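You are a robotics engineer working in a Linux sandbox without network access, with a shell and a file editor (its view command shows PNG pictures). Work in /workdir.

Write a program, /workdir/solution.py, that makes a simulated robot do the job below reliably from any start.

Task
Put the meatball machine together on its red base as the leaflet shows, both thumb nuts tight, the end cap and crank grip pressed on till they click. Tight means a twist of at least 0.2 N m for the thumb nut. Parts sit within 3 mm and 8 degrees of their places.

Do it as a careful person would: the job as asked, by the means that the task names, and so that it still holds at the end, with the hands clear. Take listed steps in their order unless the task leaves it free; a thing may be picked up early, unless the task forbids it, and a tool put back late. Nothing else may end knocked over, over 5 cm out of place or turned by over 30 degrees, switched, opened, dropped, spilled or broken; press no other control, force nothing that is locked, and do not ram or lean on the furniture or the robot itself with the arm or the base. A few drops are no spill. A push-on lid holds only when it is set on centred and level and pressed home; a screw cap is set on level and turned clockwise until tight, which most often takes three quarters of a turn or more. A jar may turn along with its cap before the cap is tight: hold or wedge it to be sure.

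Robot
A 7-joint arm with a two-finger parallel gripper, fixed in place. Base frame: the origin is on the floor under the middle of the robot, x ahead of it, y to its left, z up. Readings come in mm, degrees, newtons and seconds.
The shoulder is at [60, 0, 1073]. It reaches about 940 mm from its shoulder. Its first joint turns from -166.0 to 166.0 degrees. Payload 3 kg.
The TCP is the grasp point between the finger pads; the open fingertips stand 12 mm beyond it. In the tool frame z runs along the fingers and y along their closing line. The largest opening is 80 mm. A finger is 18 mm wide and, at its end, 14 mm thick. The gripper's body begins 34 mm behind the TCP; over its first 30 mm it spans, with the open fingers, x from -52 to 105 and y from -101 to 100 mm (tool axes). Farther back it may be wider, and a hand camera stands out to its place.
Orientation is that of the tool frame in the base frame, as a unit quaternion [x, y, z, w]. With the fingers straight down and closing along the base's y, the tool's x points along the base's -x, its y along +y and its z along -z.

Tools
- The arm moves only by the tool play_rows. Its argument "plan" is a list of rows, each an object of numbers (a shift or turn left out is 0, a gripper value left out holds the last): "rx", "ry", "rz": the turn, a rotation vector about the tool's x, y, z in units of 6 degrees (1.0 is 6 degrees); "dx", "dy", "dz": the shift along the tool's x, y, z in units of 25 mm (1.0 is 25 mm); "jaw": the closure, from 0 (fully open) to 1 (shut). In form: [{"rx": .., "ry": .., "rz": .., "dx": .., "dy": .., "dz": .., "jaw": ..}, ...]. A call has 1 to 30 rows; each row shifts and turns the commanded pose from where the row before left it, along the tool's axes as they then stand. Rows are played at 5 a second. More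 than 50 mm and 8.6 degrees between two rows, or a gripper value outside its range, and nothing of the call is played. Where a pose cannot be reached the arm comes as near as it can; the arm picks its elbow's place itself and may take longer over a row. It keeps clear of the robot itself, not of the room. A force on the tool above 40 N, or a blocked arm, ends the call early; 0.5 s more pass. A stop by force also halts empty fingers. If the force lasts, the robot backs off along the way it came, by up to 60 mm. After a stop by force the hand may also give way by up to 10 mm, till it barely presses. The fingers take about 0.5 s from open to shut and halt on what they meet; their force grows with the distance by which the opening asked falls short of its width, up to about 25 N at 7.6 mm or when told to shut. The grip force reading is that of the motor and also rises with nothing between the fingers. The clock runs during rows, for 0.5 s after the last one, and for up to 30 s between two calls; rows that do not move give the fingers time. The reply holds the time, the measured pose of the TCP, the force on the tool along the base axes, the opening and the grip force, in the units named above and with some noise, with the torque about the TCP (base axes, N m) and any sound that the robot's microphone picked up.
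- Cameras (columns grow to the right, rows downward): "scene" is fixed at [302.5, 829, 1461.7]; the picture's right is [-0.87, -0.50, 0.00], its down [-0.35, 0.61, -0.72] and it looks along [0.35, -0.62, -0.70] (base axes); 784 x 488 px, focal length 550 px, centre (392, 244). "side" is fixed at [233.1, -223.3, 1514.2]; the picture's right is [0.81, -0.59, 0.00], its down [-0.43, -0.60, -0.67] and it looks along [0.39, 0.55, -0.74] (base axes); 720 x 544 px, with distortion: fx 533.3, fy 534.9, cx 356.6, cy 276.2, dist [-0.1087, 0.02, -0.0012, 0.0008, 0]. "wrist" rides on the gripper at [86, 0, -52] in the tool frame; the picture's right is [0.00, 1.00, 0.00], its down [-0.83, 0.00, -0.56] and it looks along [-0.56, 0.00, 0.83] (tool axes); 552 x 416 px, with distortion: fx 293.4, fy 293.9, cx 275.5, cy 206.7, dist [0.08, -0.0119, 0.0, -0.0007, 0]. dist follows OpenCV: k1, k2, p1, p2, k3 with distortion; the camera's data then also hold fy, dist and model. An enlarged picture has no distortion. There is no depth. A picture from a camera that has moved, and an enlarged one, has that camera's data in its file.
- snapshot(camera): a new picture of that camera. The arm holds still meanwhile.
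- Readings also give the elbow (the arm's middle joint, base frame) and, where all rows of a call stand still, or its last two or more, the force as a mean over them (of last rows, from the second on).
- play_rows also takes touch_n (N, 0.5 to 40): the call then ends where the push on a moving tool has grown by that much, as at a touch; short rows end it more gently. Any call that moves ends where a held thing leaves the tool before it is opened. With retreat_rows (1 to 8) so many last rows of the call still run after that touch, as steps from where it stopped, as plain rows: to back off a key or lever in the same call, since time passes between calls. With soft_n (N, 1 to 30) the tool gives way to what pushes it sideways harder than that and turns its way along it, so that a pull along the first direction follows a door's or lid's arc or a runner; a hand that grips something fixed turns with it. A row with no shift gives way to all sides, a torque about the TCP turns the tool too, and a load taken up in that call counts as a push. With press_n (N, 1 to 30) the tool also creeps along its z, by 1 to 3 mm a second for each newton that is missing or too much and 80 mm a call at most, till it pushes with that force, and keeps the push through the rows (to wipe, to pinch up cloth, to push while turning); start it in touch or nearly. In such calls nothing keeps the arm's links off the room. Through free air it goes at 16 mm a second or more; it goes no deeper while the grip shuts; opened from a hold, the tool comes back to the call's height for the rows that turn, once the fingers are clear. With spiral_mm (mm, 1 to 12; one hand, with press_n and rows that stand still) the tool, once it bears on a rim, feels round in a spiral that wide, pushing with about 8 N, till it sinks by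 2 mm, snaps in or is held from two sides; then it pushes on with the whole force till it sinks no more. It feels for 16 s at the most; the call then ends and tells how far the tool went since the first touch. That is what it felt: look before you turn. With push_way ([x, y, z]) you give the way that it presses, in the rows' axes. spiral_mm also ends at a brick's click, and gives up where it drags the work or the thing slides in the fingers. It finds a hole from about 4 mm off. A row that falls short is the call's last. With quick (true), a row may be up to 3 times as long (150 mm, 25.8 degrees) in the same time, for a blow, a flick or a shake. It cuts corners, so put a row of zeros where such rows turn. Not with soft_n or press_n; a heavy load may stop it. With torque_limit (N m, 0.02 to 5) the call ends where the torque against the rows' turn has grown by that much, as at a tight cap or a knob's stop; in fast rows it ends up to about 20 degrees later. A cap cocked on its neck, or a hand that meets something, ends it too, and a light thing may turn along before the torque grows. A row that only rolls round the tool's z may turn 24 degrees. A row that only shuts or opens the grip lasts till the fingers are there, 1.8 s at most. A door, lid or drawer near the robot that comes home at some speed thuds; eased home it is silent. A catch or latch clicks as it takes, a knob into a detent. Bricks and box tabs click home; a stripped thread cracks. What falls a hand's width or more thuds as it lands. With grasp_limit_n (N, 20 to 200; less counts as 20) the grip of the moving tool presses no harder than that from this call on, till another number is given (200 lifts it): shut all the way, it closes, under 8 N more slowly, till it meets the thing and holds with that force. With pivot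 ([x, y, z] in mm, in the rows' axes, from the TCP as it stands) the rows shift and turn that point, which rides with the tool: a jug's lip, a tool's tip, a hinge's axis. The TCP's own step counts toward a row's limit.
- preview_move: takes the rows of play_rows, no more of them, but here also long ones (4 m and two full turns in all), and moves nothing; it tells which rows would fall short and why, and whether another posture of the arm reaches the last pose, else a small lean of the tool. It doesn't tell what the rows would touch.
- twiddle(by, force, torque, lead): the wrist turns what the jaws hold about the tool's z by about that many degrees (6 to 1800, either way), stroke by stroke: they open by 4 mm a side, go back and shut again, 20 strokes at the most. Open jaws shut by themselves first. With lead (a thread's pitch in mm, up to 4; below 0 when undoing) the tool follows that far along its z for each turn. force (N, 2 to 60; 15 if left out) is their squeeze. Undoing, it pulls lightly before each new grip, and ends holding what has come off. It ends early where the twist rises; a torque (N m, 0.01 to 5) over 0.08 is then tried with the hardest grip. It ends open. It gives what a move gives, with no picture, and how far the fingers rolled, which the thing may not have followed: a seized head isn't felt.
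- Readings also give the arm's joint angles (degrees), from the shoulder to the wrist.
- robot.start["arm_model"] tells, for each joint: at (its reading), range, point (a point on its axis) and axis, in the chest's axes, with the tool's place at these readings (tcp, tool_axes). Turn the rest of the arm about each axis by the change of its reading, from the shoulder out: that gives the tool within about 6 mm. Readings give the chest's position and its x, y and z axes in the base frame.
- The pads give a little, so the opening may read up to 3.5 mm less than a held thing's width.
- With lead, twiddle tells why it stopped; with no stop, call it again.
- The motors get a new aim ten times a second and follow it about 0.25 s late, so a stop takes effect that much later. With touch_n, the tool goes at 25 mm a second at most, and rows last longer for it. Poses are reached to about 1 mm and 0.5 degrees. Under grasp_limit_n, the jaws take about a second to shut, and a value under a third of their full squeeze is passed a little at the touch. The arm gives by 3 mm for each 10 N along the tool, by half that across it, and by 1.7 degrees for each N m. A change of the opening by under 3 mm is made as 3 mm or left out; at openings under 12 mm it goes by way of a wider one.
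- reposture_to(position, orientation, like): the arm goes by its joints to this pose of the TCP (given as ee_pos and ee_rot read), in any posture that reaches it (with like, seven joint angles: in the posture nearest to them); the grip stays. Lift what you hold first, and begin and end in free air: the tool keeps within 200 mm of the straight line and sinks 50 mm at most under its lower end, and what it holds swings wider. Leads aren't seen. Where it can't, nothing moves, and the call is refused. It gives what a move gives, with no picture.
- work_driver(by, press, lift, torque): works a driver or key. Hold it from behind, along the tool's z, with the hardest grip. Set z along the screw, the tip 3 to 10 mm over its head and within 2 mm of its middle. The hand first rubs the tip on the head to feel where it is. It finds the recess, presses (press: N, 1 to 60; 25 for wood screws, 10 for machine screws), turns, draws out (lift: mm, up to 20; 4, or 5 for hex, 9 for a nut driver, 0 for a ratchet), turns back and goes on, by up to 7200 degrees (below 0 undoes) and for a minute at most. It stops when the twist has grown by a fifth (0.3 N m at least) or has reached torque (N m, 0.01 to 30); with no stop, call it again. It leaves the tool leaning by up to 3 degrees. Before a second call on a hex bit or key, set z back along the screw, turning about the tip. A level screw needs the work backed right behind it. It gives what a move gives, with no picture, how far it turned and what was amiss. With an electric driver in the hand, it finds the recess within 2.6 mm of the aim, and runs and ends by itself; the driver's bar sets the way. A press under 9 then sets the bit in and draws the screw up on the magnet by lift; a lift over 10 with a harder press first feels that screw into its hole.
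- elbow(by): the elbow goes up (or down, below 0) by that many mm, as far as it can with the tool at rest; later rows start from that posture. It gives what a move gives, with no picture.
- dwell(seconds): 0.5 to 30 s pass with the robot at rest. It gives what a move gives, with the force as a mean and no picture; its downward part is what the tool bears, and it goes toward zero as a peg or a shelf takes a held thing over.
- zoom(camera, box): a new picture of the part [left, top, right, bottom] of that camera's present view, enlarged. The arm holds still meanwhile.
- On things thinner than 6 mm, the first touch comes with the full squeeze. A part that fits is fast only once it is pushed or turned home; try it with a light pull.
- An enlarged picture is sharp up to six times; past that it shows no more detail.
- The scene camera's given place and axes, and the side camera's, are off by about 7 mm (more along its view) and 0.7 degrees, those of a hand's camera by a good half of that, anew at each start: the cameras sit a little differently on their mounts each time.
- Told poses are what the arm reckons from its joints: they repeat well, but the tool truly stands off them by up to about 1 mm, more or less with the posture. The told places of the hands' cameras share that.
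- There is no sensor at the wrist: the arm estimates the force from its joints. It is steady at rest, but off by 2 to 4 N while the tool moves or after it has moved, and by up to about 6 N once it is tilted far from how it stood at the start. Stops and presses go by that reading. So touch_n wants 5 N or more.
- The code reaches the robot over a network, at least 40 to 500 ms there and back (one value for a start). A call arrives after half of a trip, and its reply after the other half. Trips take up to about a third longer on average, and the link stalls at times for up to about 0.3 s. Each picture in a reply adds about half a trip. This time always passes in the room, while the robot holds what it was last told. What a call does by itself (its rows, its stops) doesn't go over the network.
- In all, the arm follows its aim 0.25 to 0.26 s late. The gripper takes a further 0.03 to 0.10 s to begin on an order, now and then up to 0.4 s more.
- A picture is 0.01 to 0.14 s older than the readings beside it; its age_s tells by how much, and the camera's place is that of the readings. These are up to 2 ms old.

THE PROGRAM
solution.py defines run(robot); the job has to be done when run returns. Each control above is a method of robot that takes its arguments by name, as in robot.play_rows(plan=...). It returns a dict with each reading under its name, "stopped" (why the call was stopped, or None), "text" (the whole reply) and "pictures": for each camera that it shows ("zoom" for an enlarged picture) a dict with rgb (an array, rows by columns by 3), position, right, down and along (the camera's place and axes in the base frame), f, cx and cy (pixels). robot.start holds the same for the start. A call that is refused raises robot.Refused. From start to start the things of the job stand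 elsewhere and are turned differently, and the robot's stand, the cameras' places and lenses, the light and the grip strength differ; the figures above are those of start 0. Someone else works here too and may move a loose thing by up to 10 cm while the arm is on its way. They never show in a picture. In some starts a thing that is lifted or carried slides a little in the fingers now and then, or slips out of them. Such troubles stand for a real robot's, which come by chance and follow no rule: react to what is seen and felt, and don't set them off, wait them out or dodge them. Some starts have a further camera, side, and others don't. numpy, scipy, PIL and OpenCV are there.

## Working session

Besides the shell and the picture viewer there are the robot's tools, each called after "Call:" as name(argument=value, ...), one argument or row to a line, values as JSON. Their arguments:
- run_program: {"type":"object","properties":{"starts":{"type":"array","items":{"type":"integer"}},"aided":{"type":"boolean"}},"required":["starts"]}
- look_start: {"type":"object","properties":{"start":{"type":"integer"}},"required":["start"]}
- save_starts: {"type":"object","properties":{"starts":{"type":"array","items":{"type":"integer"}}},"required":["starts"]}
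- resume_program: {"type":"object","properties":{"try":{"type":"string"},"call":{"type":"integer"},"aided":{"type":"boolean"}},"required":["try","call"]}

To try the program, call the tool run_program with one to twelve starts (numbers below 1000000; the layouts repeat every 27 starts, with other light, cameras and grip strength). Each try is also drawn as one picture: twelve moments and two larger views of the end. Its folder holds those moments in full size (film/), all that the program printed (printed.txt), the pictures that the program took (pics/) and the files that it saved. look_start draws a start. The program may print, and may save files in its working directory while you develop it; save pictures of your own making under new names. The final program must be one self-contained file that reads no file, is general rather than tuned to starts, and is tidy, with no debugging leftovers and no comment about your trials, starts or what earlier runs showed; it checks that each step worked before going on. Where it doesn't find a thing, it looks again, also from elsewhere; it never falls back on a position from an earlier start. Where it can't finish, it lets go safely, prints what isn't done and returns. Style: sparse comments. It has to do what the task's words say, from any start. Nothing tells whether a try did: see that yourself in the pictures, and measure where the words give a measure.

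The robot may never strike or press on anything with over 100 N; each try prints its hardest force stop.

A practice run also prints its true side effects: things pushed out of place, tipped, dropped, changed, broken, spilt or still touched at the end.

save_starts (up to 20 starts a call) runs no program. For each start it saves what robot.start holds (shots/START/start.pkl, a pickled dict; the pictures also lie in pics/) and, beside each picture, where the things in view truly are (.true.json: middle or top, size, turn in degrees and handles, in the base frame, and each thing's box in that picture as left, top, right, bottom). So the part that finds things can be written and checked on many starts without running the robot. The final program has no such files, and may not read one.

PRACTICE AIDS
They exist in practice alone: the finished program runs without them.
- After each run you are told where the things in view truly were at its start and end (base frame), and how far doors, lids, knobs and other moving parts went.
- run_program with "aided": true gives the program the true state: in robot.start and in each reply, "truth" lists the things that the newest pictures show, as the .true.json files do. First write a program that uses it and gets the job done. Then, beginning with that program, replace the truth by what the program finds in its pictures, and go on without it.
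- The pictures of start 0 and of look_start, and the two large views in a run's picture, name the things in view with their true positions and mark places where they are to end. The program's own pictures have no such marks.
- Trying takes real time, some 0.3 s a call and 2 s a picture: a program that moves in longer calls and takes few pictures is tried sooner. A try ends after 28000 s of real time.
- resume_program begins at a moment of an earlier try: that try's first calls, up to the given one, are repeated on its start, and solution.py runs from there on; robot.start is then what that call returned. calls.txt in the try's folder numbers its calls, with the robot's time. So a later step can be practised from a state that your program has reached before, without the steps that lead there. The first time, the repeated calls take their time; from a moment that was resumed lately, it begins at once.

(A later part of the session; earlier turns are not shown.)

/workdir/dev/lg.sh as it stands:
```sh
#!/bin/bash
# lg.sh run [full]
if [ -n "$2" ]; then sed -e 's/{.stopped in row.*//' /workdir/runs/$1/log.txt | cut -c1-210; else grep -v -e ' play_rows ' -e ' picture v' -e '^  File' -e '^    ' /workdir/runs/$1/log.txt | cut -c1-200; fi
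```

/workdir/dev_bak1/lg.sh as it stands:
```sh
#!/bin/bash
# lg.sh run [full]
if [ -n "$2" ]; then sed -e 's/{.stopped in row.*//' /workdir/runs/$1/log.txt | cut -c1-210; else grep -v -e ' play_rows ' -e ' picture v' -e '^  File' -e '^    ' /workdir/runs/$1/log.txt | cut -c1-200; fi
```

```bash
cd /workdir; dev/lg.sh 019_start36 f | awk -F'[[ ]' '$2>=237 && $2<=252' | cut -c1-230; echo; dev/lg.sh 019_start27 | grep -v -e reposture -e '  sight' -e dwell -e '  crank ' -e gates -e resting -e ADVANCE -e brought | cut -c1-150 | head -95
```

```text
[237 445s/719]     picture v056 f 429
[237 445s/720]   sight True 0.64/1217 moved [-0.   0.2 -0. ] total [-0.   0.3  0.2] 0.0
[237 445s/720]   crank True (261.3 -20.2 -0.8 | -0.7 -2.3 yaw 162) err [-0.4 -1.2 -0.4] tilt 0 [(72.0, 0)]
[237 445s/720]   INSPECT hopper up 0.5 q 70 70 (-0.2 -0.1 132.3 | 0.4 0.2 yaw 30) err [-1.   0.1 -0.2] tilt 0 [([575.0, 210.0, 898.0], -145.0)]
[237 445s/720] ADVANCE hopper grip force 0.1
[237 445s/720] ADVANCE bridge bar grip force 0.1
[237 445s/722]   TAKE bridge bar final cost 2.6 w 28.0 open 42 tau 30 (-0.2 -173.2 11.0 | 0.0 0.1 yaw -180) q [ 46.  15.  -2. 135. -25.  55. -27.]
[238 450s/726]     play_rows 1 {} (13.1 43.8 265.3 | -37.7 11.4 yaw 164) F [-1.   2.1 -2.9] Tz -0.4 w 42.1  
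[239 451s/728]     reposture_to 0 {} (13.6 44.3 325.7 | -37.7 11.3 yaw 164) F [-1.5 -1.8 -0.3] Tz -0.31 w 42.1  {'dq': np.float64(0.2), 'q': array([ 12.,   0.,   1., 124.,  51.,  45.,  86.])}
[240 455s/731]     reposture_to 0 {} (-49.6 -173.3 227.5 | 29.9 -0.0 yaw 0) F [-3.1 -0.7 -1.5] Tz 0.11 w 42.1  {'dq': np.float64(18.3), 'q': array([ 28.,  -0.,  18., 132., -21.,  72., -34.])}
[241 456s/732]     reposture_to 0 {} (-49.6 -172.8 98.0 | 29.8 -0.3 yaw -0) F [-2.6 -0.1 -3.6] Tz 0.06 w 42.1  {'dq': np.float64(1.9), 'q': array([ 44.,  15.,   0., 135., -26.,  55., -26.])}
[242 456s/733]     picture v057 f 369
[242 456s/733]   resting 73 73 73 (-0.2 -173.3 11.3 | 0.1 -0.1 yaw 180) err [-0.8 -0.4 -0.4] tilt 0
[243 460s/736]     play_rows 12 {'touch_n': 8} (-21.4 -173.1 49.0 | 29.8 0.2 yaw -0) F [-1.9  1.8 -0.7] Tz 0.13 w 42.1  
[244 460s/737]     picture v058 f 317
[244 460s/737]   resting 74 75 72 (-0.2 -173.2 11.2 | 0.1 -0.1 yaw 180) err [-0.9 -0.2 -0.6] tilt 0
[245 462s/738]     play_rows 1 {'touch_n': 8} (-19.0 -172.6 45.6 | 29.8 0.2 yaw -0) F [-2.3  2.8 -0.9] Tz 0.23 w 42.1  
[246 465s/741]     play_rows 9 {'touch_n': 8} (-6.9 -173.0 24.0 | 29.8 0.1 yaw -0) F [-3.4  0.6 -1.3] Tz 0.16 w 42.1  
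[247 466s/745]     play_rows 1 {} (-7.0 -173.0 24.2 | 29.8 0.3 yaw -0) F [-3.7  0.5 -1.2] Tz 0.19 w 27.7  
[248 469s/754]     play_rows 11 {'touch_n': 15} (-6.9 -172.7 73.9 | 29.8 0.2 yaw -0) F [-3.2  0.7 -5.4] Tz 0.0 w 27.7  
[248 469s/754]   grasped w 27.7 force 24.7
[249 469s/754]     picture v059 f 311
[249 469s/754]   hold q 71 71 moved [-0.2 -0.2  0.7] rot [ 0.1  0.2 -0. ] (0.1 -172.5 60.4 | 0.1 -0.4 yaw 180) err [-0.6 -0.5 -1.3] tilt 0
[249 469s/756]   TROUBLE in bring no free way for the arm
[249 469s/756]   TROUBLE in advance no free way for the arm
[249 469s/756] RECOVER
[250 472s/759]     dwell 0 {'seconds': 0.5} (-7.0 -172.7 73.8 | 29.8 0.2 yaw -0) F [-3.1  0.5 -5.4] Tz -0.02 w 27.7  
[251 472s/760]     picture v060 f 305
[251 472s/760]   hold q 72 72 moved [ 0.  -0.   0.1] rot [-0.   0.2  0. ] (0.1 -172.5 60.2 | -0.1 -0.3 yaw 180) err [-0.6 -0.5 -0.5] tilt 0
[251 472s/760]   TROUBLE in recover there is no place to lay the bridge bar down
[251 472s/760] RECOVER
[252 474s/762]     dwell 0 {'seconds': 0.5} (-7.0 -172.7 73.8 | 29.8 0.2 yaw -0) F [-3.1  0.4 -5.5] Tz 0.0 w 27.7  

[53 47s/111] SET UP [726.3 210.3 750. ] -89.96605301706595 missing []
[53 47s/118]   TAKE catch cup final cost 0.7 w 55.5 open 70 tau 0 (-133.9 -172.7 -0.2 | 0.4 0.2 yaw 90) q [ 35.  26.   0. 116.   0.  38. -71.]
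[63 95s/166]   grasped w 55.1 force 31.0
[64 95s/167]   hold q 77 77 moved [-0.  -1.  -0.6] rot [-0.  -0.1  0. ] (-135.0 -171.9 48.1 | 0.0 -0.2 yaw 90) err [-0.3  1.1 -1.1] tilt 0
[68 102s/178]   hold q 59 64 moved [-0.1  1.7 -0.6] rot [-0.2 -0.  -0. ] (-0.8 2.0 203.4 | 0.0 -0.1 yaw -75) err [-0.2  1.  -0.5] tilt 0
[72 112s/193]   hold q 73 73 moved [-0.1 -0.2  0. ] rot [0.  0.1 0. ] (0.4 -0.1 23.5 | 0.1 -0.1 yaw -75) err [-0.2  0.5 -0.5] tilt 0
[73 115s/199]   LOWER short 0.3 (0.3 -0.1 15.7 | -0.0 -0.0 yaw -75)
[77 125s/210]   INSPECT catch cup up 0.3 q 68 69 (0.1 0.1 15.7 | -0.4 -0.5 yaw -75) err [-0.3  0.8 -0.7] tilt 0 [([725.0, 210.0, 783.0], -125.0)]
[77 125s/211]   TAKE carrier plate final cost 2.3 w 8.5 open 16 tau 0 (0.1 -106.4 13.1 | 0.0 -0.1 yaw -180) q [ 21.  23.  -0. 122.  -0.  35. -69.]
[88 144s/235]   grasped w 7.8 force 30.9
[89 144s/236]   hold q 73 73 moved [-0.1 -1.5 -0.1] rot [-0.3  0.4 -0.5] (-1.6 -105.6 60.7 | -0.2 0.2 yaw -179) err [-0.9  1.2 -0.8] tilt 0
[92 148s/242]   hold q 71 71 moved [0.4 0.3 0.3] rot [-0.4 -0.2 -0.1] (-0.0 0.2 203.1 | 0.3 0.4 yaw -180) err [-0.3  0.9 -0.3] tilt 0
[94 149s/245]   hold q 71 71 moved [-0.6  0.2 -0.7] rot [-0.   0.1 -0. ] (-0.6 -0.2 196.6 | -0.1 0.3 yaw 180) err [-0.9  0.5  0.2] tilt 0
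[97 159s/268]   LOWER short 3.1 (-0.8 -0.5 74.7 | 0.0 -0.2 yaw 180)
[98 161s/275]   EASED (-0.9 -0.3 74.7 | 0.0 -0.5 yaw 180)
[100 167s/291]   hold q 71 71 moved [-0.1 -0.1  3.1] rot [-0.5 -0.   0.2] (-0.3 0.0 195.5 | -0.0 0.2 yaw 180) err [-0.6  1.  -0.5] tilt 1
[103 169s/295]   hold q 71 71 moved [ 0.2 -0.1  0.3] rot [0.4 0.1 0. ] (0.0 -0.3 194.9 | -0.1 -0.1 yaw 180) err [-0.3  0.7 -0.1] tilt 1
[106 179s/323]   LOWER short 0.0 (-0.4 -0.5 71.7 | 0.1 -0.1 yaw -180)
[109 187s/334]   INSPECT carrier plate up -0.2 q 77 77 (-0.2 -0.4 71.4 | 0.3 0.4 yaw 180) err [-0.9  1.7 -1.1] tilt 0 [([724.0, 210.0, 826.0], -90.0)]
[109 187s/335]   TAKE nozzle final cost 1.5 w 56.0 open 70 tau 0 (-263.2 -100.9 1.2 | 0.2 0.0 yaw 90) q [40. 47.  0. 78.  0. 55. 40.]
[120 208s/364]   grasped w 54.9 force 31.5
[121 208s/364]   hold q 75 76 moved [-0.7  0.3  0.2] rot [ 0.3  0.1 -0. ] (-263.8 -102.0 49.6 | -0.0 0.1 yaw 90) err [-0.5  0.9 -0.1] tilt 0
[124 213s/374]   hold q 66 65 moved [ 0.4  0.1 -0.2] rot [ 0. -0. -0.] (-0.5 0.1 203.5 | -0.2 -0.1 yaw 45) err [-0.4  1.  -0. ] tilt 0
[128 220s/389]   hold q 62 62 moved [-0.3 -0.1  0.6] rot [0.1 0.3 0. ] (-0.4 -0.1 86.3 | 0.1 0.4 yaw 45) err [0.2 0.6 0.2] tilt 0
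[130 225s/401]   LOWER short -0.1 (-0.9 -0.3 63.5 | 0.1 0.1 yaw 45)
[133 233s/413]   INSPECT nozzle up 0.1 q 63 63 (-0.8 -0.2 63.8 | 0.2 -0.1 yaw 45) err [-0.1  0.8 -0.5] tilt 0 [([725.0, 211.0, 830.0], 129.0)]
[133 233s/420]   TAKE die plate aside cost 1.3 w 16.0 open 30 tau 10 (-345.5 -148.6 2.8 | -13.3 0.4 yaw -172) q [ 49.  56.  -1.  63.  -3.  63. -34.]
[143 257s/451]   grasped w 14.3 force 31.6
[144 257s/451]   hold q 75 76 moved [-0.1 -0.7 -0.9] rot [ 0.5 -0.3 -0.9] (-346.4 -148.1 52.6 | -12.5 -0.5 yaw -171) err [-0.5  1.5 -1.2] tilt 13
[148 264s/466]   hold q 72 75 moved [1.2 0.2 1.4] rot [-0.4 -1.2 -0.5] (210.5 -109.1 58.5 | -0.2 1.3 yaw -74) err [-0.8  0.4 -0.8] tilt 1
[153 273s/485]   TAKE die plate final cost 4.2 w 16.0 open 30 tau 0 (209.5 -109.3 -0.6 | 0.0 0.1 yaw -71) q [  0.  20.   0. 126.   0.  34.  86.]
[163 298s/517]   grasped w 14.0 force 30.9
[164 298s/517]   hold q 71 75 moved [-0.4  0.7 -0.2] rot [-0.1 -0.4 -0.6] (211.0 -108.7 49.8 | -0.2 -0.1 yaw -70) err [ 0.7  0.6 -0.5] tilt 0
[168 306s/535]   hold q 66 68 moved [-0.3 -1.   0.1] rot [ 0.5  0.2 -0.5] (0.0 1.9 203.3 | -0.2 -0.6 yaw 90) err [-1.5  0.7 -1. ] tilt 0
[171 312s/550]   hold q 67 69 moved [-0.  -0.7 -0.1] rot [ 0.5 -0.2 -0.5] (-0.6 -0.2 103.0 | 0.2 -0.6 yaw 90) err [-1.4  0.8 -1.4] tilt 0
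[173 316s/562]   LOWER short 0.5 (-0.6 -1.0 84.6 | 0.1 -0.3 yaw 90)
[176 323s/573]   INSPECT die plate up 0.4 q 67 68 (-0.2 -0.8 84.4 | -0.0 -0.1 yaw 93) err [-0.2  1.4 -1.5] tilt 0 [([724.0, 211.0, 844.0], -177.0)]
[176 323s/573]   TAKE barrel final cost 0.7 w 47.8 open 62 tau 0 (-268.3 -176.7 1.6 | -0.5 0.0 yaw 170) q [ 45.  38.  -0.  95.  -0.  47. -50.]
[186 339s/596]   grasped w 47.6 force 30.5
[187 339s/597]   hold q 72 70 moved [-0.  -0.9  0.9] rot [ 0.3 -0.6  0. ] (-269.4 -177.2 50.7 | 0.5 0.0 yaw 170) err [-0.8  0.6 -0.5] tilt 0
[190 345s/607]   hold q 37 54 moved [-0.2  1.5  0. ] rot [-0.2 -0.2 -0. ] (-0.6 1.9 202.8 | -0.1 -0.2 yaw 15) err [ 0.4  0.9 -1.1] tilt 0
[194 352s/617]   hold q 71 71 moved [ 0.3 -0.   0.5] rot [ 0.   0.6 -0. ] (-0.8 -0.8 102.8 | 0.5 0.3 yaw 15) err [ 0.1  1.  -1.6] tilt 1
[196 356s/625]   LOWER short -0.5 (-0.3 -0.3 87.9 | 0.0 0.0 yaw 15)
[199 362s/633]   INSPECT barrel up -0.0 q 66 66 (-0.1 -0.1 88.3 | 0.0 -0.0 yaw 15) err [ 0.5  0.4 -1. ] tilt 0 [([725.0, 211.0, 865.0], 54.0)]
[199 362s/639]   TAKE feed spindle aside cost 10.9 w 39.2 open 53 tau 130 (-322.1 -0.4 27.8 | 0.2 78.5 yaw -26) q [  46.   58.   -8.   71.  -18.   28.
[209 388s/675]   grasped w 35.9 force 30.7
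[210 388s/675]   hold q 63 63 moved [ 1.2 -1.5 -1.6] rot [ 1.2  2.6 -1.3] (-321.5 -1.4 76.3 | -1.1 80.7 yaw -23) err [-0.1  0.9 -0.7] tilt 99
[214 394s/687]   hold q 62 64 moved [-1.8 -0.1 -0.5] rot [ 0.4 -0.4  0.3] (253.0 38.5 89.0 | 37.2 -50.5 yaw -161) err [-0.   1.2 -1. ] tilt 101
[219 403s/704]   TAKE feed spindle final cost 7.7 w 12.0 open 26 tau 70 (252.5 35.7 27.3 | 38.4 -49.0 yaw -166) q [-52.  37.  42. 127.  22.   2. -83.]
[230 422s/729]   grasped w 10.9 force 30.7
[231 422s/730]   hold q 61 60 moved [-0.4 -0.3 -0.2] rot [ 0.2  1.  -0.2] (252.3 36.1 78.3 | 38.6 -48.8 yaw -172) err [-0.6  1.  -0.6] tilt 102
[235 429s/742]   hold q 66 65 moved [ 0.7 -0.2  0.3] rot [ 0.1  0.1 -0. ] (-0.1 0.1 203.6 | -0.2 -0.1 yaw 45) err [-0.6  1.4 -0.7] tilt 0
[238 434s/749]   hold q 67 66 moved [ 0.2  0.1 -0.2] rot [-0.1  0.   0.1] (-0.5 -0.4 142.6 | -0.1 -0.1 yaw 45) err [ 0.2  1.5 -0.7] tilt 0
[241 440s/761]   LOWER short -0.2 (-0.2 -0.1 93.1 | -0.1 -0.2 yaw 45)
[244 447s/771]   INSPECT feed spindle up 0.0 q 76 76 (-0.2 -0.0 93.3 | -0.1 -0.2 yaw 45) err [ 0.6  1.1 -0.9] tilt 0 [([725.0, 211.0, 904.0], -47.0)]
[244 447s/773]   TAKE hopper final cost 4.4 w 4.0 open 18 tau 40 (-266.7 90.1 0.6 | 0.4 -0.5 yaw 90) q [ 47.  58. -16.  72. -37.  33. -95.]
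[255 466s/801]   grasped w 1.3 force 31.0
[256 466s/802]   hold q 42 70 moved [-6.3 -0.5 -0.2] rot [ 1.1 -1.7 -0.4] (-270.0 86.1 47.9 | 1.0 1.5 yaw 91) err [-0.8  1.1 -0.9] tilt 1
[263 477s/823]   hold q 71 70 moved [-1.2  1.3  0.5] rot [-0.9  0.4 -1.4] (0.1 1.4 227.0 | 1.2 -1.3 yaw -149) err [ 0.2  1.3 -0.8] tilt 2
[266 483s/833]   hold q 66 67 moved [ 0.2  0.1 -1. ] rot [ 0.2 -0.2 -0.1] (-0.3 0.1 147.9 | -0.3 -0.0 yaw -150) err [-1.   0.3 -0.8] tilt 0
[268 487s/846]   LOWER short -0.4 (-0.7 -0.1 131.4 | 0.0 0.2 yaw -150)
[271 492s/856]   INSPECT hopper up 0.5 q 71 71 (-0.6 -0.5 132.3 | 0.3 0.4 yaw -150) err [-0.2  1.9 -0. ] tilt 0 [([724.0, 211.0, 898.0], -64.0)]
[271 492s/858]   TAKE bridge bar final cost 2.5 w 28.0 open 42 tau 30 (0.3 -172.6 11.9 | 0.1 -1.9 yaw -0) q [ 39.  28.  -5. 113. -28.  58. -36.]
[282 513s/886]   grasped w 27.8 force 30.5
[283 513s/887]   hold q 71 72 moved [ 0.  -0.8  0.3] rot [0.3 0.3 0. ] (-0.6 -172.8 59.7 | -0.4 -0.3 yaw -0) err [-0.2  0.6 -1.4] tilt 0
[287 520s/900]   hold q 68 70 moved [ 1.3  1.4 -0.8] rot [-0.9 -0.4 -0.1] (-0.9 1.2 229.0 | -0.2 -0.7 yaw 180) err [-0.7  0.4 -0.9] tilt 0
[290 523s/905]   hold q 70 70 moved [-0.3 -0.2  0.3] rot [ 0.4 -0.2 -0.3] (-0.2 -0.2 212.1 | -0.4 0.1 yaw -180) err [-0.7  0.5 -0.8] tilt 0
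[295 531s/933]   LOWER short -0.2 (-0.0 -0.1 167.1 | 0.0 -0.2 yaw 180)
[298 536s/943]   INSPECT bridge bar up -0.8 q 72 70 (-0.2 0.1 166.5 | -0.0 0.3 yaw 180) err [-0.3  1.  -1.2] tilt 0 [([725.0, 211.0, 922.0], 90.0)]
[298 536s/944]   TAKE bearing bush final cost 1.2 w 24.0 open 38 tau 0 (142.1 -120.8 -0.2 | -0.5 1.3 yaw 90) q [  8.  20.  -0. 126.  -1.  35.   8.]
[309 554s/969]   grasped w 23.1 force 31.2
[310 554s/970]   hold q 75 76 moved [-0.3  0.1  0.2] rot [-0.1 -0.1 -0. ] (140.5 -121.0 49.4 | -0.1 -0.1 yaw 90) err [ 0.2  0.8 -0.4] tilt 0
[314 559s/980]   hold q 70 71 moved [-0.   0.5  0.1] rot [-0.1  0.  -0. ] (-0.1 0.8 227.3 | -0.1 -0.1 yaw 45) err [ 0.8  1.5 -0.4] tilt 0
[316 560s/984]   hold q 73 73 moved [ 0.2  0.1 -0.1] rot [ 0. -0. -0.] (-0.6 -0.4 220.0 | -0.1 -0.1 yaw 45) err [ 0.6  1.2 -0.7] tilt 0
[318 562s/988]   hold q 72 72 moved [-0.1  0.  -0.2] rot [-0.1 -0.1  0. ] (0.3 0.3 220.1 | -0.2 -0.0 yaw 45) err [ 0.4  0.9 -0.7] tilt 0
[322 570s/1025]   LOWER short 3.9 (-0.3 1.2 171.8 | -0.2 -0.2 yaw 45)
[323 575s/1075]   EASED (0.2 1.2 168.8 | 0.1 -0.3 yaw 45)
[326 580s/1088]   INSPECT bearing bush up -0.1 q 69 69 (-0.0 0.3 168.9 | -0.5 0.2 yaw 45) err [ 0.3  0.8 -0.2] tilt 0 [([725.0, 211.0, 931.0], 177.0)]
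[326 580s/1093]   TAKE thumb nut 1 aside cost 2.7 w 24.6 open 39 tau 20 (105.3 105.3 -0.7 | 1.3 2.4 yaw 90) q [ 3. 62. -4. 56. 27. 67. 80.]
[337 601s/1120]   grasped w 25.2 force 31.3
[338 601s/1121]   hold q 74 75 moved [-0.1  0.6 -0.5] rot [-0.3  0.8 -0.1] (106.7 105.7 48.0 | 0.7 -0.2 yaw 90) err [ 1.   0.5 -1.8] tilt 0
[343 613s/1142]   hold q 72 72 moved [ 0.4 -0.6  0.3] rot [0.2 0.  0.1] (189.0 -129.1 60.1 | 0.0 -0.1 yaw 2) err [-0.2 -0.1 -2. ] tilt 1
[348 622s/1155]   TAKE thumb nut 1 final cost 1.5 w 24.6 open 39 tau 0 (189.5 -129.4 -1.9 | 0.0 0.1 yaw 2) q [  2.  19.   0. 130.   0.  31.  15.]
[358 641s/1182]   grasped w 24.7 force 30.5
[359 641s/1183]   hold q 76 76 moved [-0.9  0.1 -1.6] rot [-0.   0.6  0. ] (189.5 -128.0 47.9 | 0.1 0.5 yaw 2) err [ 0.3  2.2 -1.2] tilt 0
[363 650s/1201]   hold q 62 62 moved [ 1.5 -0.2  3. ] rot [0.1 0.3 0. ] (65.2 1.2 224.6 | 0.2 -0.4 yaw -150) err [-0.3 -0.3 -1.4] tilt 0
[366 653s/1207]   hold q 68 68 moved [-0.  -0.2  0.2] rot [ 0.1 -0.2 -0. ] (65.9 -0.1 196.0 | -0.1 0.3 yaw -150) err [-0.2 -0.9 -1.2] tilt 1
[368 657s/1224]   LOWER short 4.3 (66.2 -0.3 186.2 | -0.1 0.2 yaw -150)
[370 661s/1246]   EASED (67.1 -1.0 180.0 | -0.4 1.2 yaw 18)
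[373 664s/1254]   INSPECT thumb nut 1 up 5.7 q 67 75 75 (66.0 -0.3 181.4 | 0.0 1.2 yaw 18) err [-0.5  0.7 -0.8] tilt 0 [([725.0, 144.0, 939.0], 169.0)
[377 670s/1260]   INSPECT thumb nut 1 up 5.7 q 31 69 73 (66.0 0.0 181.4 | 1.2 0.5 yaw 18) err [-0.4  0.2 -0.4] tilt 0 [([725.0, 144.0, 939.0], 169.0),
[430 770s/1680]   INSPECT thumb nut 1 up -0.2 q 72 47 71 (66.0 0.1 175.5 | -0.4 -1.1 yaw 18) err [-0.6  0.7 -0.7] tilt 0 [([725.0, 144.0, 933.0], -134
[430 770s/1680]   TAKE thumb nut 2 final cost 1.2 w 24.6 open 39 tau 0 (274.2 -91.7 0.3 | 2.4 -0.7 yaw 90) q [ -8.  24.   1. 122.   4.  34. -70.]
[440 787s/1702]   grasped w 24.7 force 31.4
[441 787s/1702]   hold q 78 78 moved [-0.5 -0.6 -0.6] rot [0.1 0.  0. ] (273.4 -90.1 48.1 | -0.1 0.1 yaw 90) err [-2.1  1.9 -1.2] tilt 0
```

```bash
cd /workdir; ls; wc -l dev/p*.py dev/d_log.py; cat dev/mk.sh dev/lg.sh dev/lib.py
```

```text
__pycache__
dev
dev_bak1
pics
runs
shots
solution.py
start0
t1.py
t2.py
    83 dev/p0_head.py
   195 dev/p1_solids.py
   137 dev/p2_parts.py
   107 dev/p3_view.py
    33 dev/p4a_base.py
    99 dev/p4b_fit.py
   206 dev/p4c_search.py
    99 dev/p5_kin.py
   171 dev/p6_world.py
   230 dev/p6b_plan.py
   246 dev/p7_arm.py
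   614 dev/p8_job.py
   133 dev/d_log.py
  2353 total
#!/bin/bash
cd /workdir/dev; cat p[0-9]*.py "$@" > ../solution.py; python3 -m py_compile ../solution.py && wc -l ../solution.py
#!/bin/bash
# lg.sh run [full]
if [ -n "$2" ]; then sed -e 's/{.stopped in row.*//' /workdir/runs/$1/log.txt | cut -c1-210; else grep -v -e ' play_rows ' -e ' picture v' -e '^  File' -e '^    ' /workdir/runs/$1/log.txt | cut -c1-200; fi
import pickle,glob,sys,time,json,os
for f in sorted(glob.glob('/workdir/dev/p[0-9]*.py')): exec(compile(open(f).read(),f,'exec'))
sys.path.insert(0,'/workdir/dev'); from mont import mont
np.set_printoptions(precision=2,suppress=True,linewidth=170)
def draw(v,items,step=1.5,col=(0,255,0)):
    S=2; im=cv2.resize(v.rgb,None,fx=S,fy=S,interpolation=cv2.INTER_CUBIC)
    for sh,T in items:
        for u in v.outline(sh,T,step)[1]: cv2.circle(im,tuple(np.round((u*S+.5)*4).astype(int).tolist()),4,col,-1,cv2.LINE_AA,2)
    return cv2.resize(im,None,fx=1/S,fy=1/S,interpolation=cv2.INTER_AREA)
def truth(s):
    T={}
    for f in glob.glob(f'/workdir/shots/{s}/pics/*.true.json'):
        for t in json.load(open(f))['things']: T[(t['name'],tuple(t['centre']))]=t
    return list(T.values())
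def true_base(s):
    c=[t for t in truth(s) if t['name']=='carrier plate'][0]
    return shift(c['centre'][0],c['centre'][1],750)@turn(EZ,c['yaw'])@shift(0,107,0)
def mkview(d,mount):
    T=d['told']
    v=View(dict(rgb=d['rgb'],right=T[:3,0],down=T[:3,1],along=T[:3,2],position=T[:3,3],f=d['focal'][0],fy=d['focal'][1],cx=d['centre'][0],cy=d['centre'][1]),mount)
    v.blockers=[(fingers(round(d['width'])),d['tool'])]; v.tag=d['tag']; v.tool=d['tool']
    return v
def survey(s):
    D=pickle.load(open(glob.glob(f'/workdir/runs/00[67]_start{s}/survey.pkl')[0],'rb'))
    m=Mount(); return D['base'],[mkview(d,m) for d in D['views']],m
def ringfit(shape,sets,slack=.5):
    """per lathe vertex: dr,dz"""
    R=[]
    for V,T in sets:
        for v in V:
            rows=v.evidence([(shape,T)],2.5)
            if len(rows)<5: continue
            st=descend(rows,rows[:,3:6],np.full(3,8.0),np.zeros(3),np.zeros(3),[.7,.5,.5])
            rows[:,7:11]-=(rows[:,3:6]@st)[:,None]
            rows[:,:3]=apply(inv(T),rows[:,:3]); rows[:,3:6]=rows[:,3:6]@T[:3,:3]; R.append(rows)
    R=np.concatenate(R)
    for so in (*shape.solids,*shape.holes):
        if isinstance(so,Lathe):
            d=R[:,:2]-so.at[:2]; r=np.hypot(*d.T)
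            for r0,z0 in so.outline:
                k=(abs(r-r0)<.01)&(abs(R[:,2]-z0)<.01)
                if k.sum()<20: continue
                J=np.c_[np.sum(d[k]/r[k,None]*R[k,3:5],1),R[k,5]]
                st=descend(R[k],J,np.full(2,1.),np.zeros(2),np.zeros(2),np.geomspace(1.2,slack*.7,20))
                print(f'  at {so.at[0]:.0f} r {r0:.1f} z {z0:.1f} -> {r0+st[0]:.2f} {z0+st[1]:.2f} n {k.sum()} agree {agreement(R[k],J@st,slack).max(1).mean():.2f}')
        elif isinstance(so,Block):
            for z0 in (so.lo[2],so.hi[2]):
                k=(abs(R[:,2]-z0)<.01)&np.all((R[:,:2]>so.lo[:2]-.01)&(R[:,:2]<so.hi[:2]+.01),1)&np.any((abs(R[:,:2]-so.lo[:2])<.01)|(abs(R[:,:2]-so.hi[:2])<.01),1)
                if k.sum()<20: continue
                J=np.c_[(abs(R[k,0]-so.lo[0])<.01)*R[k,3],(abs(R[k,0]-so.hi[0])<.01)*R[k,3],(abs(R[k,1]-so.lo[1])<.01)*R[k,4],(abs(R[k,1]-so.hi[1])<.01)*R[k,4],R[k,5]]
                st=descend(R[k],J,np.full(5,1.),np.zeros(5),np.zeros(5),np.geomspace(1.2,slack*.7,20))
                print('  block',so.lo,so.hi,'z',z0,'->',np.r_[so.lo[0],so.hi[0],so.lo[1],so.hi[1],z0]+st,k.sum(),f'{agreement(R[k],J@st,slack).max(1).mean():.2f}')
def calibrated(s):
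    b0,V,m=survey(s); P,m.fix=pickle.load(open(f'/tmp/cal{s}.pkl','rb')); return V,P
def loadv(run,n):
    m=pickle.load(open(f'/workdir/runs/{run}/v{n:03d}.pkl','rb')); mt=Mount(); mt.fix=m['fix']
    m['rgb']=cv2.imdecode(m['png'],1); v=mkview(m,mt)
    w=World(m.get('board',m['base'])); w.base=m['base']; w.poses=dict(m['poses']); w.fitted=list(m['fitted'])
    if m['held']: v.blockers.append((shape_of(m['held'][0]),m['tool']@m['held'][1]))
    return v,w,m
```

```bash
cd /workdir; cat dev/p6_world.py dev/p6b_plan.py
```

```text
# ---------------------------------------------------------------- what is where, and what would collide

HAND = Shape([Block((-23, -103, -112), (23, 103, -34)), Block((-32, -60, -112), (32, 60, -62)),
              Block((-53, -18, -86), (-29, 18, -47)), Block((75, -15, -87), (107, 15, -50)),
              Block((20, -6, -100), (80, 6, -65)), Block((-25, -92, -155), (25, 106, -112)), rod(46, -265, -112)])
# Balls that cover the forearm: how far back from the wrist, how far aside, and the radius.
FOREARM = np.array([(0, -8, 54), (0, 35, 54), (0, 78, 56), (60, 82, 46), (120, 72, 44), (175, 30, 58), (230, 0, 62),
                    (300, 0, 65), (390, 0, 80)])


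@functools.cache
def fingers(opening, travel=0):
    """The fingers at an opening, with the room that they pass through in closing by travel."""
    def pair(x, near, far, z0, z1):
        near, far = (opening - travel) / 2 + near, opening / 2 + far
        return Block((-x, near, z0), (x, far, z1)), Block((-x, -far, z0), (x, -near, z1))
    return Shape([*pair(9, 0, 14.6, -9, 12), *pair(10, 7, 21, -17, -9), *pair(10.5, 11, 27, -34, -17)])


def corners(shape):
    if 'corners' not in shape.cache:
        shape.cache['corners'] = np.array([c for s in shape.solids for c in itertools.product(*zip(s.lo, s.hi))])
    return shape.cache['corners']


class World:
    def __init__(self, base):
        self.base = self.board = base
        self.poses = {}
        self.fitted = []
        self.clutter = np.zeros((0, 3))
        self.doubts = []  # places that want another look
        self.mishaps = []  # poses of the tool in which a grip has failed
        self.rim = np.concatenate([p for p, _ in BOARD.solids[0].creases(3) if p[:, 2].min() == 0])

    def crank_turn(self):
        return heading(inv(self.base) @ self.poses['crank']) if 'crank' in self.fitted else 0

    def seat(self, name):
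        return self.base @ turn(EZ, self.crank_turn() * (name in SWINGING)) @ shift(STEPS[name].seat)

    def due(self):
        """The part whose turn it is; once the cap holds the crank level, that includes a crank that has swung round."""
        if 'end cap' in self.fitted and abs(self.crank_turn()) > 3.5:
            return 'crank'
        return next((name for name in STEPS if name not in self.fitted), None)

    def is_set_on(self, name):
        """Whether a part is in its seat, or so on top of it that it can be screwed or pressed home."""
        off, middle = inv(self.seat(name)) @ self.poses[name], shape_of(name).middle
        x, y, z = apply(off, middle) - middle
        turned = abs(wrap(heading(off), 360 / len(likenesses(kind_of(name)))))
        proud = STEPS[name].proud
        aside, tilt = (4.5, 10) if proud else (3.5, 7.6)
        return math.hypot(x, y) < aside and -4.5 < z < proud + 2.2 and max(angle(off[:3, 2], EZ), turned) < tilt

    def move_machine(self, move):
        self.base = move @ self.base
        self.poses.update({name: move @ self.poses[name] for name in self.fitted})

    def lose(self, name, point):
        self.poses.pop(name, None)
        self.doubts.append(point)

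    def missing(self):
        return [name for name in STEPS if name not in self.poses]

    def before(self, name):
        """The world as it will be when this part's turn comes."""
        future = copy.copy(self)
        future.fitted = list(STEPS)[:list(STEPS).index(name)]
        future.poses = {**self.poses, **{other: self.seat(other) for other in future.fitted if other not in self.fitted}}
        return future

    def loose(self):
        return [name for name in self.poses if name not in self.fitted]

    def placed(self, names):
        return [(shape_of(name), self.poses[name]) for name in names]

    def top(self):
        return max(apply(pose, shape.hi)[2] for shape, pose in [(BASE, self.base)] + self.placed(self.fitted))

    def things(self, skip=()):
        fixed = [(BASE, self.base), (HOLDERS, self.board)]
        return fixed + self.placed(name for name in self.poses if name not in skip)

    def cloud(self, skip=()):
        return np.concatenate([apply(pose, shape.skin()) for shape, pose in self.things(skip)]
                              + [apply(self.board, self.rim), self.clutter])

    def height(self, points):
        """How far points are above the board or, beside it, the table."""
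        p = apply(inv(self.board), points)
        return p[..., 2] + 10 * np.any((p[..., :2] < BOARD.lo[:2]) | (p[..., :2] > BOARD.hi[:2]), -1)

    def has_room_for(self, shape, pose):
        """Whether a part can be there: neither sunk into anything nor afloat."""
        skin = apply(pose, shape.skin())
        rooms = [other.nearest(apply(inv(where), skin), 10) for other, where in self.things()]
        inside = sum(np.mean(other.distance(apply(inv(where), skin)) < 0) for other, where in self.things())
        return inside < 0.2 and -6 < min(*rooms, self.height(skin).min()) < 4

    def hand_room(self, cloud, tool, opening, cap):
        local = apply(inv(tool), cloud)
        for shape in (fingers(round(opening)), HAND):
            cap = min(shape.nearest(local, cap), self.height(apply(tool, corners(shape))).min())
        return cap

    def part_room(self, cloud, shape, pose, cap):
        return min(shape.nearest(apply(inv(pose), cloud), cap), self.height(apply(pose, shape.skin())).min())

    def arm_room(self, cloud, kinematics, q):
        points, axes = kinematics.joints(kinematics.links(q))
        back = axes[4] * np.sign(axes[4] @ (points[3] - points[5]))
        balls, radii = points[5] + FOREARM[:, :2] @ (back, axes[5]), FOREARM[:, 2]
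        near = within(cloud, balls.min(0) - 110, balls.max(0) + 110)
        apart = np.linalg.norm(near[:, None] - balls, axis=2).min(0, initial=110)
        return np.min(np.minimum(apart, self.height(balls)) - radii)


def kind_of(name):
    return name.rstrip('12 ')


def shape_of(name):
    return SHAPES[kind_of(name)]


def leaflet_points(base, views):
    """Points on the card that leans behind the board, found by its red drawings; if it isn't, on where it may stand."""
    spots = np.c_[np.r_[RED_DRAWINGS, RED_DRAWINGS + (-40, 35)], np.zeros(2 * len(RED_DRAWINGS))]
    reds = [cv2.GaussianBlur((tints(v.rgb)[0] > 0.3).astype(np.float32), (0, 0), v.focal[0] / 70) for v in views]
    lean, pose = turn(EX, 60), base @ shift(0, 220, -6)
    for scale in (1, 0.1):
        places = scale * np.array(list(itertools.product(range(-300, 301, 6), range(-100, 121, 5), [0])))
        found = []
        for yaw in scale * np.arange(-30, 31, 2):
            points = apply(pose, places[:, None] + apply(turn(EZ, yaw) @ lean, spots))
            seen = np.mean([cv2.remap(red, v.project(points)[0].astype(np.float32), None, cv2.INTER_LINEAR)
                            for red, v in zip(reds, views)], 0)
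            score = seen @ np.repeat((1, -1), len(RED_DRAWINGS)) / len(RED_DRAWINGS)
            found.append((score.max(), pose @ shift(places[score.argmax()]) @ turn(EZ, yaw)))
        score, pose = max(found, key=lambda f: f[0])
    pose, half = (pose, 214) if score > 0.08 else (base @ shift(0, 170, -6), 380)
    return apply(pose @ lean, list(itertools.product(np.linspace(-half, half, 100), np.r_[-4:60:4, 60:305:8], [0])))


def cloth_points(base, views):
    """Points on any heap of red cloth beside the board."""
    cell, heights = 8, np.arange(-5, 160, 10)
    grid = np.stack(np.meshgrid(np.arange(-720, 720, cell), np.arange(-260, 400, cell), heights, indexing='ij'), -1)
    votes, against = np.zeros((2, *grid.shape[:3]))
    for view in views:
        red = cv2.morphologyEx((tints(view.rgb)[0] > 0.45).astype(np.uint8), cv2.MORPH_CLOSE, np.ones((15, 15), np.uint8))
        red = np.maximum(2 * view.masked(), red)
        uv, depth = view.project(apply(base, grid))
        seen = view.inside(uv) & (depth > 50)
        value = red[tuple(np.where(seen, uv[..., k], 0).astype(int) for k in (1, 0))]
        votes += seen & (value == 1)
        against += seen & (value == 0)
    solid = (votes > 0) & (against == 0)
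    foot = solid[..., 0] & np.any(np.abs(grid[:, :, 0, :2] - BOARD.middle[:2]) > (BOARD.hi - BOARD.middle)[:2] - 20, -1)
    foot = cv2.morphologyEx(foot.astype(np.uint8), cv2.MORPH_OPEN, np.ones((5, 5), np.uint8))
    solid &= (heights < 15 + 1.3 * cell * cv2.distanceTransform(foot, cv2.DIST_L2, 3)[..., None]) & (foot[..., None] > 0)
    inner = solid & np.roll(solid, -1, 2)
    for axis, step in itertools.product((0, 1), (1, -1)):
        inner &= np.roll(solid, step, axis)
    return apply(base, grid[solid & ~inner])


# ---------------------------------------------------------------- choosing a grip

Grip = collections.namedtuple('Grip', 'cost pose width')
Stand = collections.namedtuple('Stand', 'cost tool opening posture')
Plan = collections.namedtuple('Plan', 'cost name grip pick lift goal final')
APPROACH = 85


@functools.cache
def grips(kind):
    """Poses of the tool in a part's frame that hold it, the soundest first."""
    shape, found = SHAPES[kind], []
    for width, (x0, x1), (z0, z1), cost, at, tilts in STRIPS[kind]:
        strip = np.array(list(itertools.product(np.arange(x0, x1 + 1, 2), [0], np.arange(z0, z1 + 0.1, 0.5))))
        heights = np.arange(z1 + 5.5, z0 + 1, -max(1.5, (z1 - z0) / (3 if cost else 5)))
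        for tilt, x, z in itertools.product(tilts, np.linspace(x0, x1, 1 + (x1 - x0) // 15), heights):
            for spot in [(0, 0, 2)] + [(0, 0, 7), (4, 0, 7), (-4, 0, 7)] * (abs(tilt) > 20):
                pose = shift(x, 0, z) @ DOWN @ turn(EY, tilt) @ shift(-np.array(spot))
                p = apply(inv(pose), strip)
                touch = strip[(np.abs(p[:, 0]) < 8.5) & (p[:, 2] > -8) & (p[:, 2] < 12.01), 2]
                length = np.ptp(touch) if len(touch) else 0
                if length < min(4.5, z1 - z0):
                    continue
                pose = at @ pose
                skin = apply(inv(pose), shape.skin())
                if HAND.nearest(skin, 4) < 3 or fingers(math.ceil(width + 1.5)).nearest(skin, 1) < -0.4:
                    continue
                lever = np.linalg.norm(np.cross(apply(pose, spot) - BALANCE.get(kind, shape.middle), pose[:3, 1]))
                found.append(Grip(cost + min(abs(tilt), 90) / 40 + 8 / length + lever / 40 + 0.1 * (spot[2] > 2), pose, width))
    return sorted(found, key=lambda grip: grip.cost)


def likenesses(kind):
    """The turns about its axis after which a part can be held, and put in its place, just the same."""
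    count = {'crank': 1, 'carrier plate': 2, 'bridge bar': 2}.get(kind, 24)
    return np.array([turn(EZ, 360 * i / count) for i in range(count)])


class Site:
    """A place where a part is to be taken up or set down, with the hand's best stand there for each grip."""

    def __init__(self, world, kinematics, name, pose, lift, taking, skip=()):
        self.world, self.kinematics, self.name, self.pose, self.taking = world, kinematics, name, pose, taking
        cloud = world.cloud((name, *skip))
        self.cloud = cloud[(np.linalg.norm(cloud - pose[:3, 3], axis=1) < 330) & (world.height(cloud) > 2)]
        self.own = apply(pose, shape_of(name).skin())
        self.lift = np.outer(np.linspace(0, 1, 2 + int(np.linalg.norm(lift) / 14))[1:], lift)
        self.known = {}

    def stand(self, grip, turns):
        key = grip.pose.tobytes(), turns.tobytes()
            self.known[key] = self.reach(self.openings(self.pose @ turns @ grip.pose, grip.width))

    def path(self, tool):
        """The shifts of the hand that must be free, the farthest last."""
        return np.r_[self.lift, np.outer((12, 25, 45, APPROACH), -tool[:3, 2])] if self.taking else self.lift

    def openings(self, tools, width):
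        """The tool poses that leave room for the hand, each with its cost and the opening."""
        outline = np.r_[corners(HAND), corners(fingers(round(width)))]
        tools = tools[tools[:, 2, 2] < -0.15]
        heights = self.world.height(outline @ tools[:, :3, :3].transpose(0, 2, 1) + tools[:, None, :3, 3])
        for tool in filter(self.kinematics.may_reach, tools[heights.min(1, initial=9) > 1.2]):
            points, shifts = apply(inv(tool), self.cloud), np.r_[[(0, 0, 0)], self.path(tool)] @ tool[:3, :3]

            def swept(shape, cap, points=points, shifts=shifts):
                near = within(points, shape.lo - cap + shifts.min(0), shape.hi + cap + shifts.max(0))
                cap = shape.nearest(near, cap)
                return cap if cap < 1.2 else shape.nearest((near - shifts[1:, None]).reshape(-1, 3), cap)

            body = swept(HAND, 9) - 1
            for spare, loss in ((14, 0), (8, 0.5), (5, 2)) * int(body > 1.2):
                opening = min(80, max(13, round(width + spare)))
                jaws = fingers(opening, opening - round(width))
                room = min(swept(jaws, body), 2 * self.world.height(apply(tool, corners(jaws))).min() - 1)
                if room > 1.2 and swept(fingers(opening), 1, apply(inv(tool), self.own), np.outer((0, 6, 12, 20, 30), -EZ)) > 0.5:
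                    loss += 3 * sum(np.all(np.less(gap(tool, other), (8, 25))) for other in self.world.mishaps)
                    yield (8 - room) ** 2 / 20 + loss + (angle(tool[:3, 2], -EZ) / 55) ** 3, tool, opening
                    if room > 4:
                        break

    def reach(self, options):
        arm, best = self.kinematics, None
        for cost, tool, opening in sorted(options, key=lambda option: option[0]):
            if best and cost >= best.cost - 0.2:
                break
            for first in arm.postures(tool):
                for q in itertools.chain([first], arm.swivels(tool, first)):
                    room = self.world.arm_room(self.cloud, arm, q)
                    far = arm.solve(shift(self.path(tool)[-1]) @ tool, q) if room > 5 else None
                    if far is not None and np.abs(far - q).max() < 50 and self.world.arm_room(self.cloud, arm, (q + far) / 2) > 5:
                        total = cost + max(arm.strain(q), arm.strain(far)) + max(0, 25 - room) / 8
                        if not best or total < best.cost:
                            best = Stand(total, tool, opening, far)
                    if room > 20:
                        break
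        return best


class Planner:
    def __init__(self, world, kinematics):
        self.world, self.kinematics = world, kinematics

    def way_out(self, name, skip=()):
        """The direction in which a part can be lifted clear, or None if another lies on it."""
        skin = apply(self.world.poses[name], shape_of(name).skin())

        def free(way, things):
            counts = np.array([[np.count_nonzero(shape.distance(apply(inv(pose), skin + way * d)) < 0)
                                for d in (0, 3, 6, 10, 14, 19, 25, 32, 40, 50)] for shape, pose in things] + [[0] * 10])
            return np.all(counts <= counts[:, :1] + 3)

        others = self.world.things((name, *skip))
        if free(EZ, others[2:]):
            return EZ
        ways = ((turn(EZ, azimuth) @ turn(EY, slope))[:3, 2] for slope in (20, 40) for azimuth in range(0, 360, 45))
        return next((way for way in ways if free(way, others)), None)

    def source(self, name, skip=()):
        way, pose = self.way_out(name, skip), self.world.poses[name]
        on_machine = np.all(np.abs(apply(inv(self.world.base), pose[:3, 3])[:2]) < BASE.hi[:2])
        rise = max(50, self.world.top() + 14 - pose[2, 3]) if on_machine else 50
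        return None if way is None else Site(self.world, self.kinematics, name, pose, rise * way, True, skip)

    def target(self, name, pose, final=False):
        """The site at which a part is set down; in the machine it comes down from above the tallest thing there."""
        rise = self.world.top() + 14 - pose[2, 3] if final else 60
        return Site(self.world, self.kinematics, name, pose, rise * EZ, False)

    def plan(self, source, target, final=False, square=False):
        """A grip with which a part can be taken from one site to another; with square it keeps its turn, up to right angles."""
        kind, best = kind_of(source.name), None
        turns = likenesses(kind)
        for grip in grips(kind):
            if best and grip.cost > best.grip.cost + 0.55 * (best.cost - best.grip.cost) - 0.1:
                break
            if final and kind == 'thumb nut' and grip.pose[2, 2] > -0.999:
                continue
            if max((site.pose @ turns @ grip.pose)[:, 2, 2].min() for site in (source, target)) > -0.15:
                continue
            for some in [turns[i::6] for i in range(6)] if square else [turns]:
                pick = source.stand(grip, some)
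                place = pick and target.stand(grip, some)
                if place and (not best or grip.cost + pick.cost + place.cost < best.cost):
                    best = Plan(grip.cost + pick.cost + place.cost, source.name, grip, pick, source.lift[-1],
                                place.tool @ inv(pick.tool) @ source.pose, final)
        return best

    def hardship(self, source):
        """The cost of the easiest way to take a part up at all."""
        least = math.inf
        for grip in grips(kind_of(source.name)) if source else ():
            if grip.cost > 0.6 * least:
                break
            stand = source.stand(grip, likenesses(kind_of(source.name)))
            least = min(least, grip.cost + stand.cost) if stand else least
        return least

    def can_take(self, source):
        return self.hardship(source) < math.inf

    def shut_in(self):
        """The loose parts that will be hard to get at when their turn comes, and how hard."""
        near = [name for name in self.world.loose() if gap(self.world.poses[name], self.world.base)[0] < 260]
        planners = {name: Planner(self.world.before(name), self.kinematics) for name in near}
        costs = {name: planner.hardship(planner.source(name)) for name, planner in planners.items()}
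        return {name: cost for name, cost in costs.items() if cost > 6}

    def free_spots(self, name, avoid):
        """Places on the board with much room around them and within easy reach, the best first."""
        spots = apply(self.world.board, list(itertools.product(range(-310, 311, 20), range(-150, 81, 20), [0])))
        cloud = self.world.cloud((name,))[::7]
        cloud = np.r_[cloud[self.world.height(cloud) > 3], np.reshape(avoid, (-1, 3))]
        room = np.array([np.min(np.linalg.norm((cloud - spot)[:, :2], axis=1) - 0.3 * self.world.height(cloud)) for spot in spots])
        cost = np.abs(np.linalg.norm((spots - self.kinematics.shoulder)[:, :2], axis=1) - 560) / 150 - np.minimum(room, 80) / 25
        chosen = []
        for spot in spots[np.argsort(cost)]:
            if len(chosen) < 4 and all(np.linalg.norm(spot - other) > 70 for other in chosen):
                chosen.append(spot)
        return chosen

    def resting_poses(self, name, now, avoid=()):
        """Poses in which a part can be laid aside; lying, its top points toward the robot if it may."""
        kind, shape, cloud = kind_of(name), shape_of(name), self.world.cloud((name,))
        tilts = list(STANCES.get(kind, (0,)))
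        tilts.sort(key=lambda tilt: abs(tilt - angle(now[:3, 2], EZ)) > 70)
        spots = self.free_spots(name, avoid)
        for tilt in tilts:
            yaws = (0, 45, -45, 90, -90, 135, -135, 180) if tilt or kind in FLAT else (0,)
            for (_, yaw), (_, spot) in sorted(itertools.product(enumerate(yaws), enumerate(spots)), key=lambda p: p[0][0] + 3 * p[1][0]):
                x, y, _ = self.kinematics.shoulder - spot
                pose = turn(EZ, math.degrees(math.atan2(y, x)) + yaw) @ turn(EY, tilt) @ shift(-shape.middle)
                pose = shift(spot - apply(pose, shape.skin())[:, 2].min() * EZ) @ pose
                if shape.nearest(apply(inv(pose), cloud), 10) > 8:
                    yield pose

    def lay_aside(self, source, onward=None, avoid=()):
        """A plan to put a part down on a free spot: if possible one from which it can be taken to the site onward."""
        name, spare = source.name, None
        for pose in itertools.islice(self.resting_poses(name, source.pose, avoid), 14):
            if onward and spare and not self.plan(Site(self.world, self.kinematics, name, pose, 50 * EZ, True), onward):
                continue
            plan = self.plan(source, self.target(name, pose))
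            if plan and (not onward or spare or self.plan(Site(self.world, self.kinematics, name, pose, 50 * EZ, True), onward)):
                return plan
            spare = spare or plan
        return spare

    def next_move(self, name):
        """The plan that takes a part to its goal or, failing that, one that makes way for such a plan."""
        source, target = self.source(name), self.target(name, self.world.seat(name), True)
        if source:
            plan = kind_of(name) == 'die plate' and self.plan(source, target, True, True) or self.plan(source, target, True)
            plan = plan or self.can_take(source) and self.lay_aside(source, target)
            if plan:
                return plan
        skin = apply(self.world.poses[name], shape_of(name).skin())
        apart = {other: shape_of(other).nearest(apply(inv(self.world.poses[other]), skin), 130)
                 for other in self.world.loose() if other != name}
        near = sorted((other for other in apart if apart[other] < 130), key=apart.get)[:4]
        for some in [(other,) for other in near] + [tuple(near)] * (len(near) > 1):
            if self.can_take(self.source(name, some)):
                for other in some:
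                    source = self.source(other)
                    plan = self.can_take(source) and self.lay_aside(source, avoid=skin[::20])
                    if plan:
                        return plan
        return None
```

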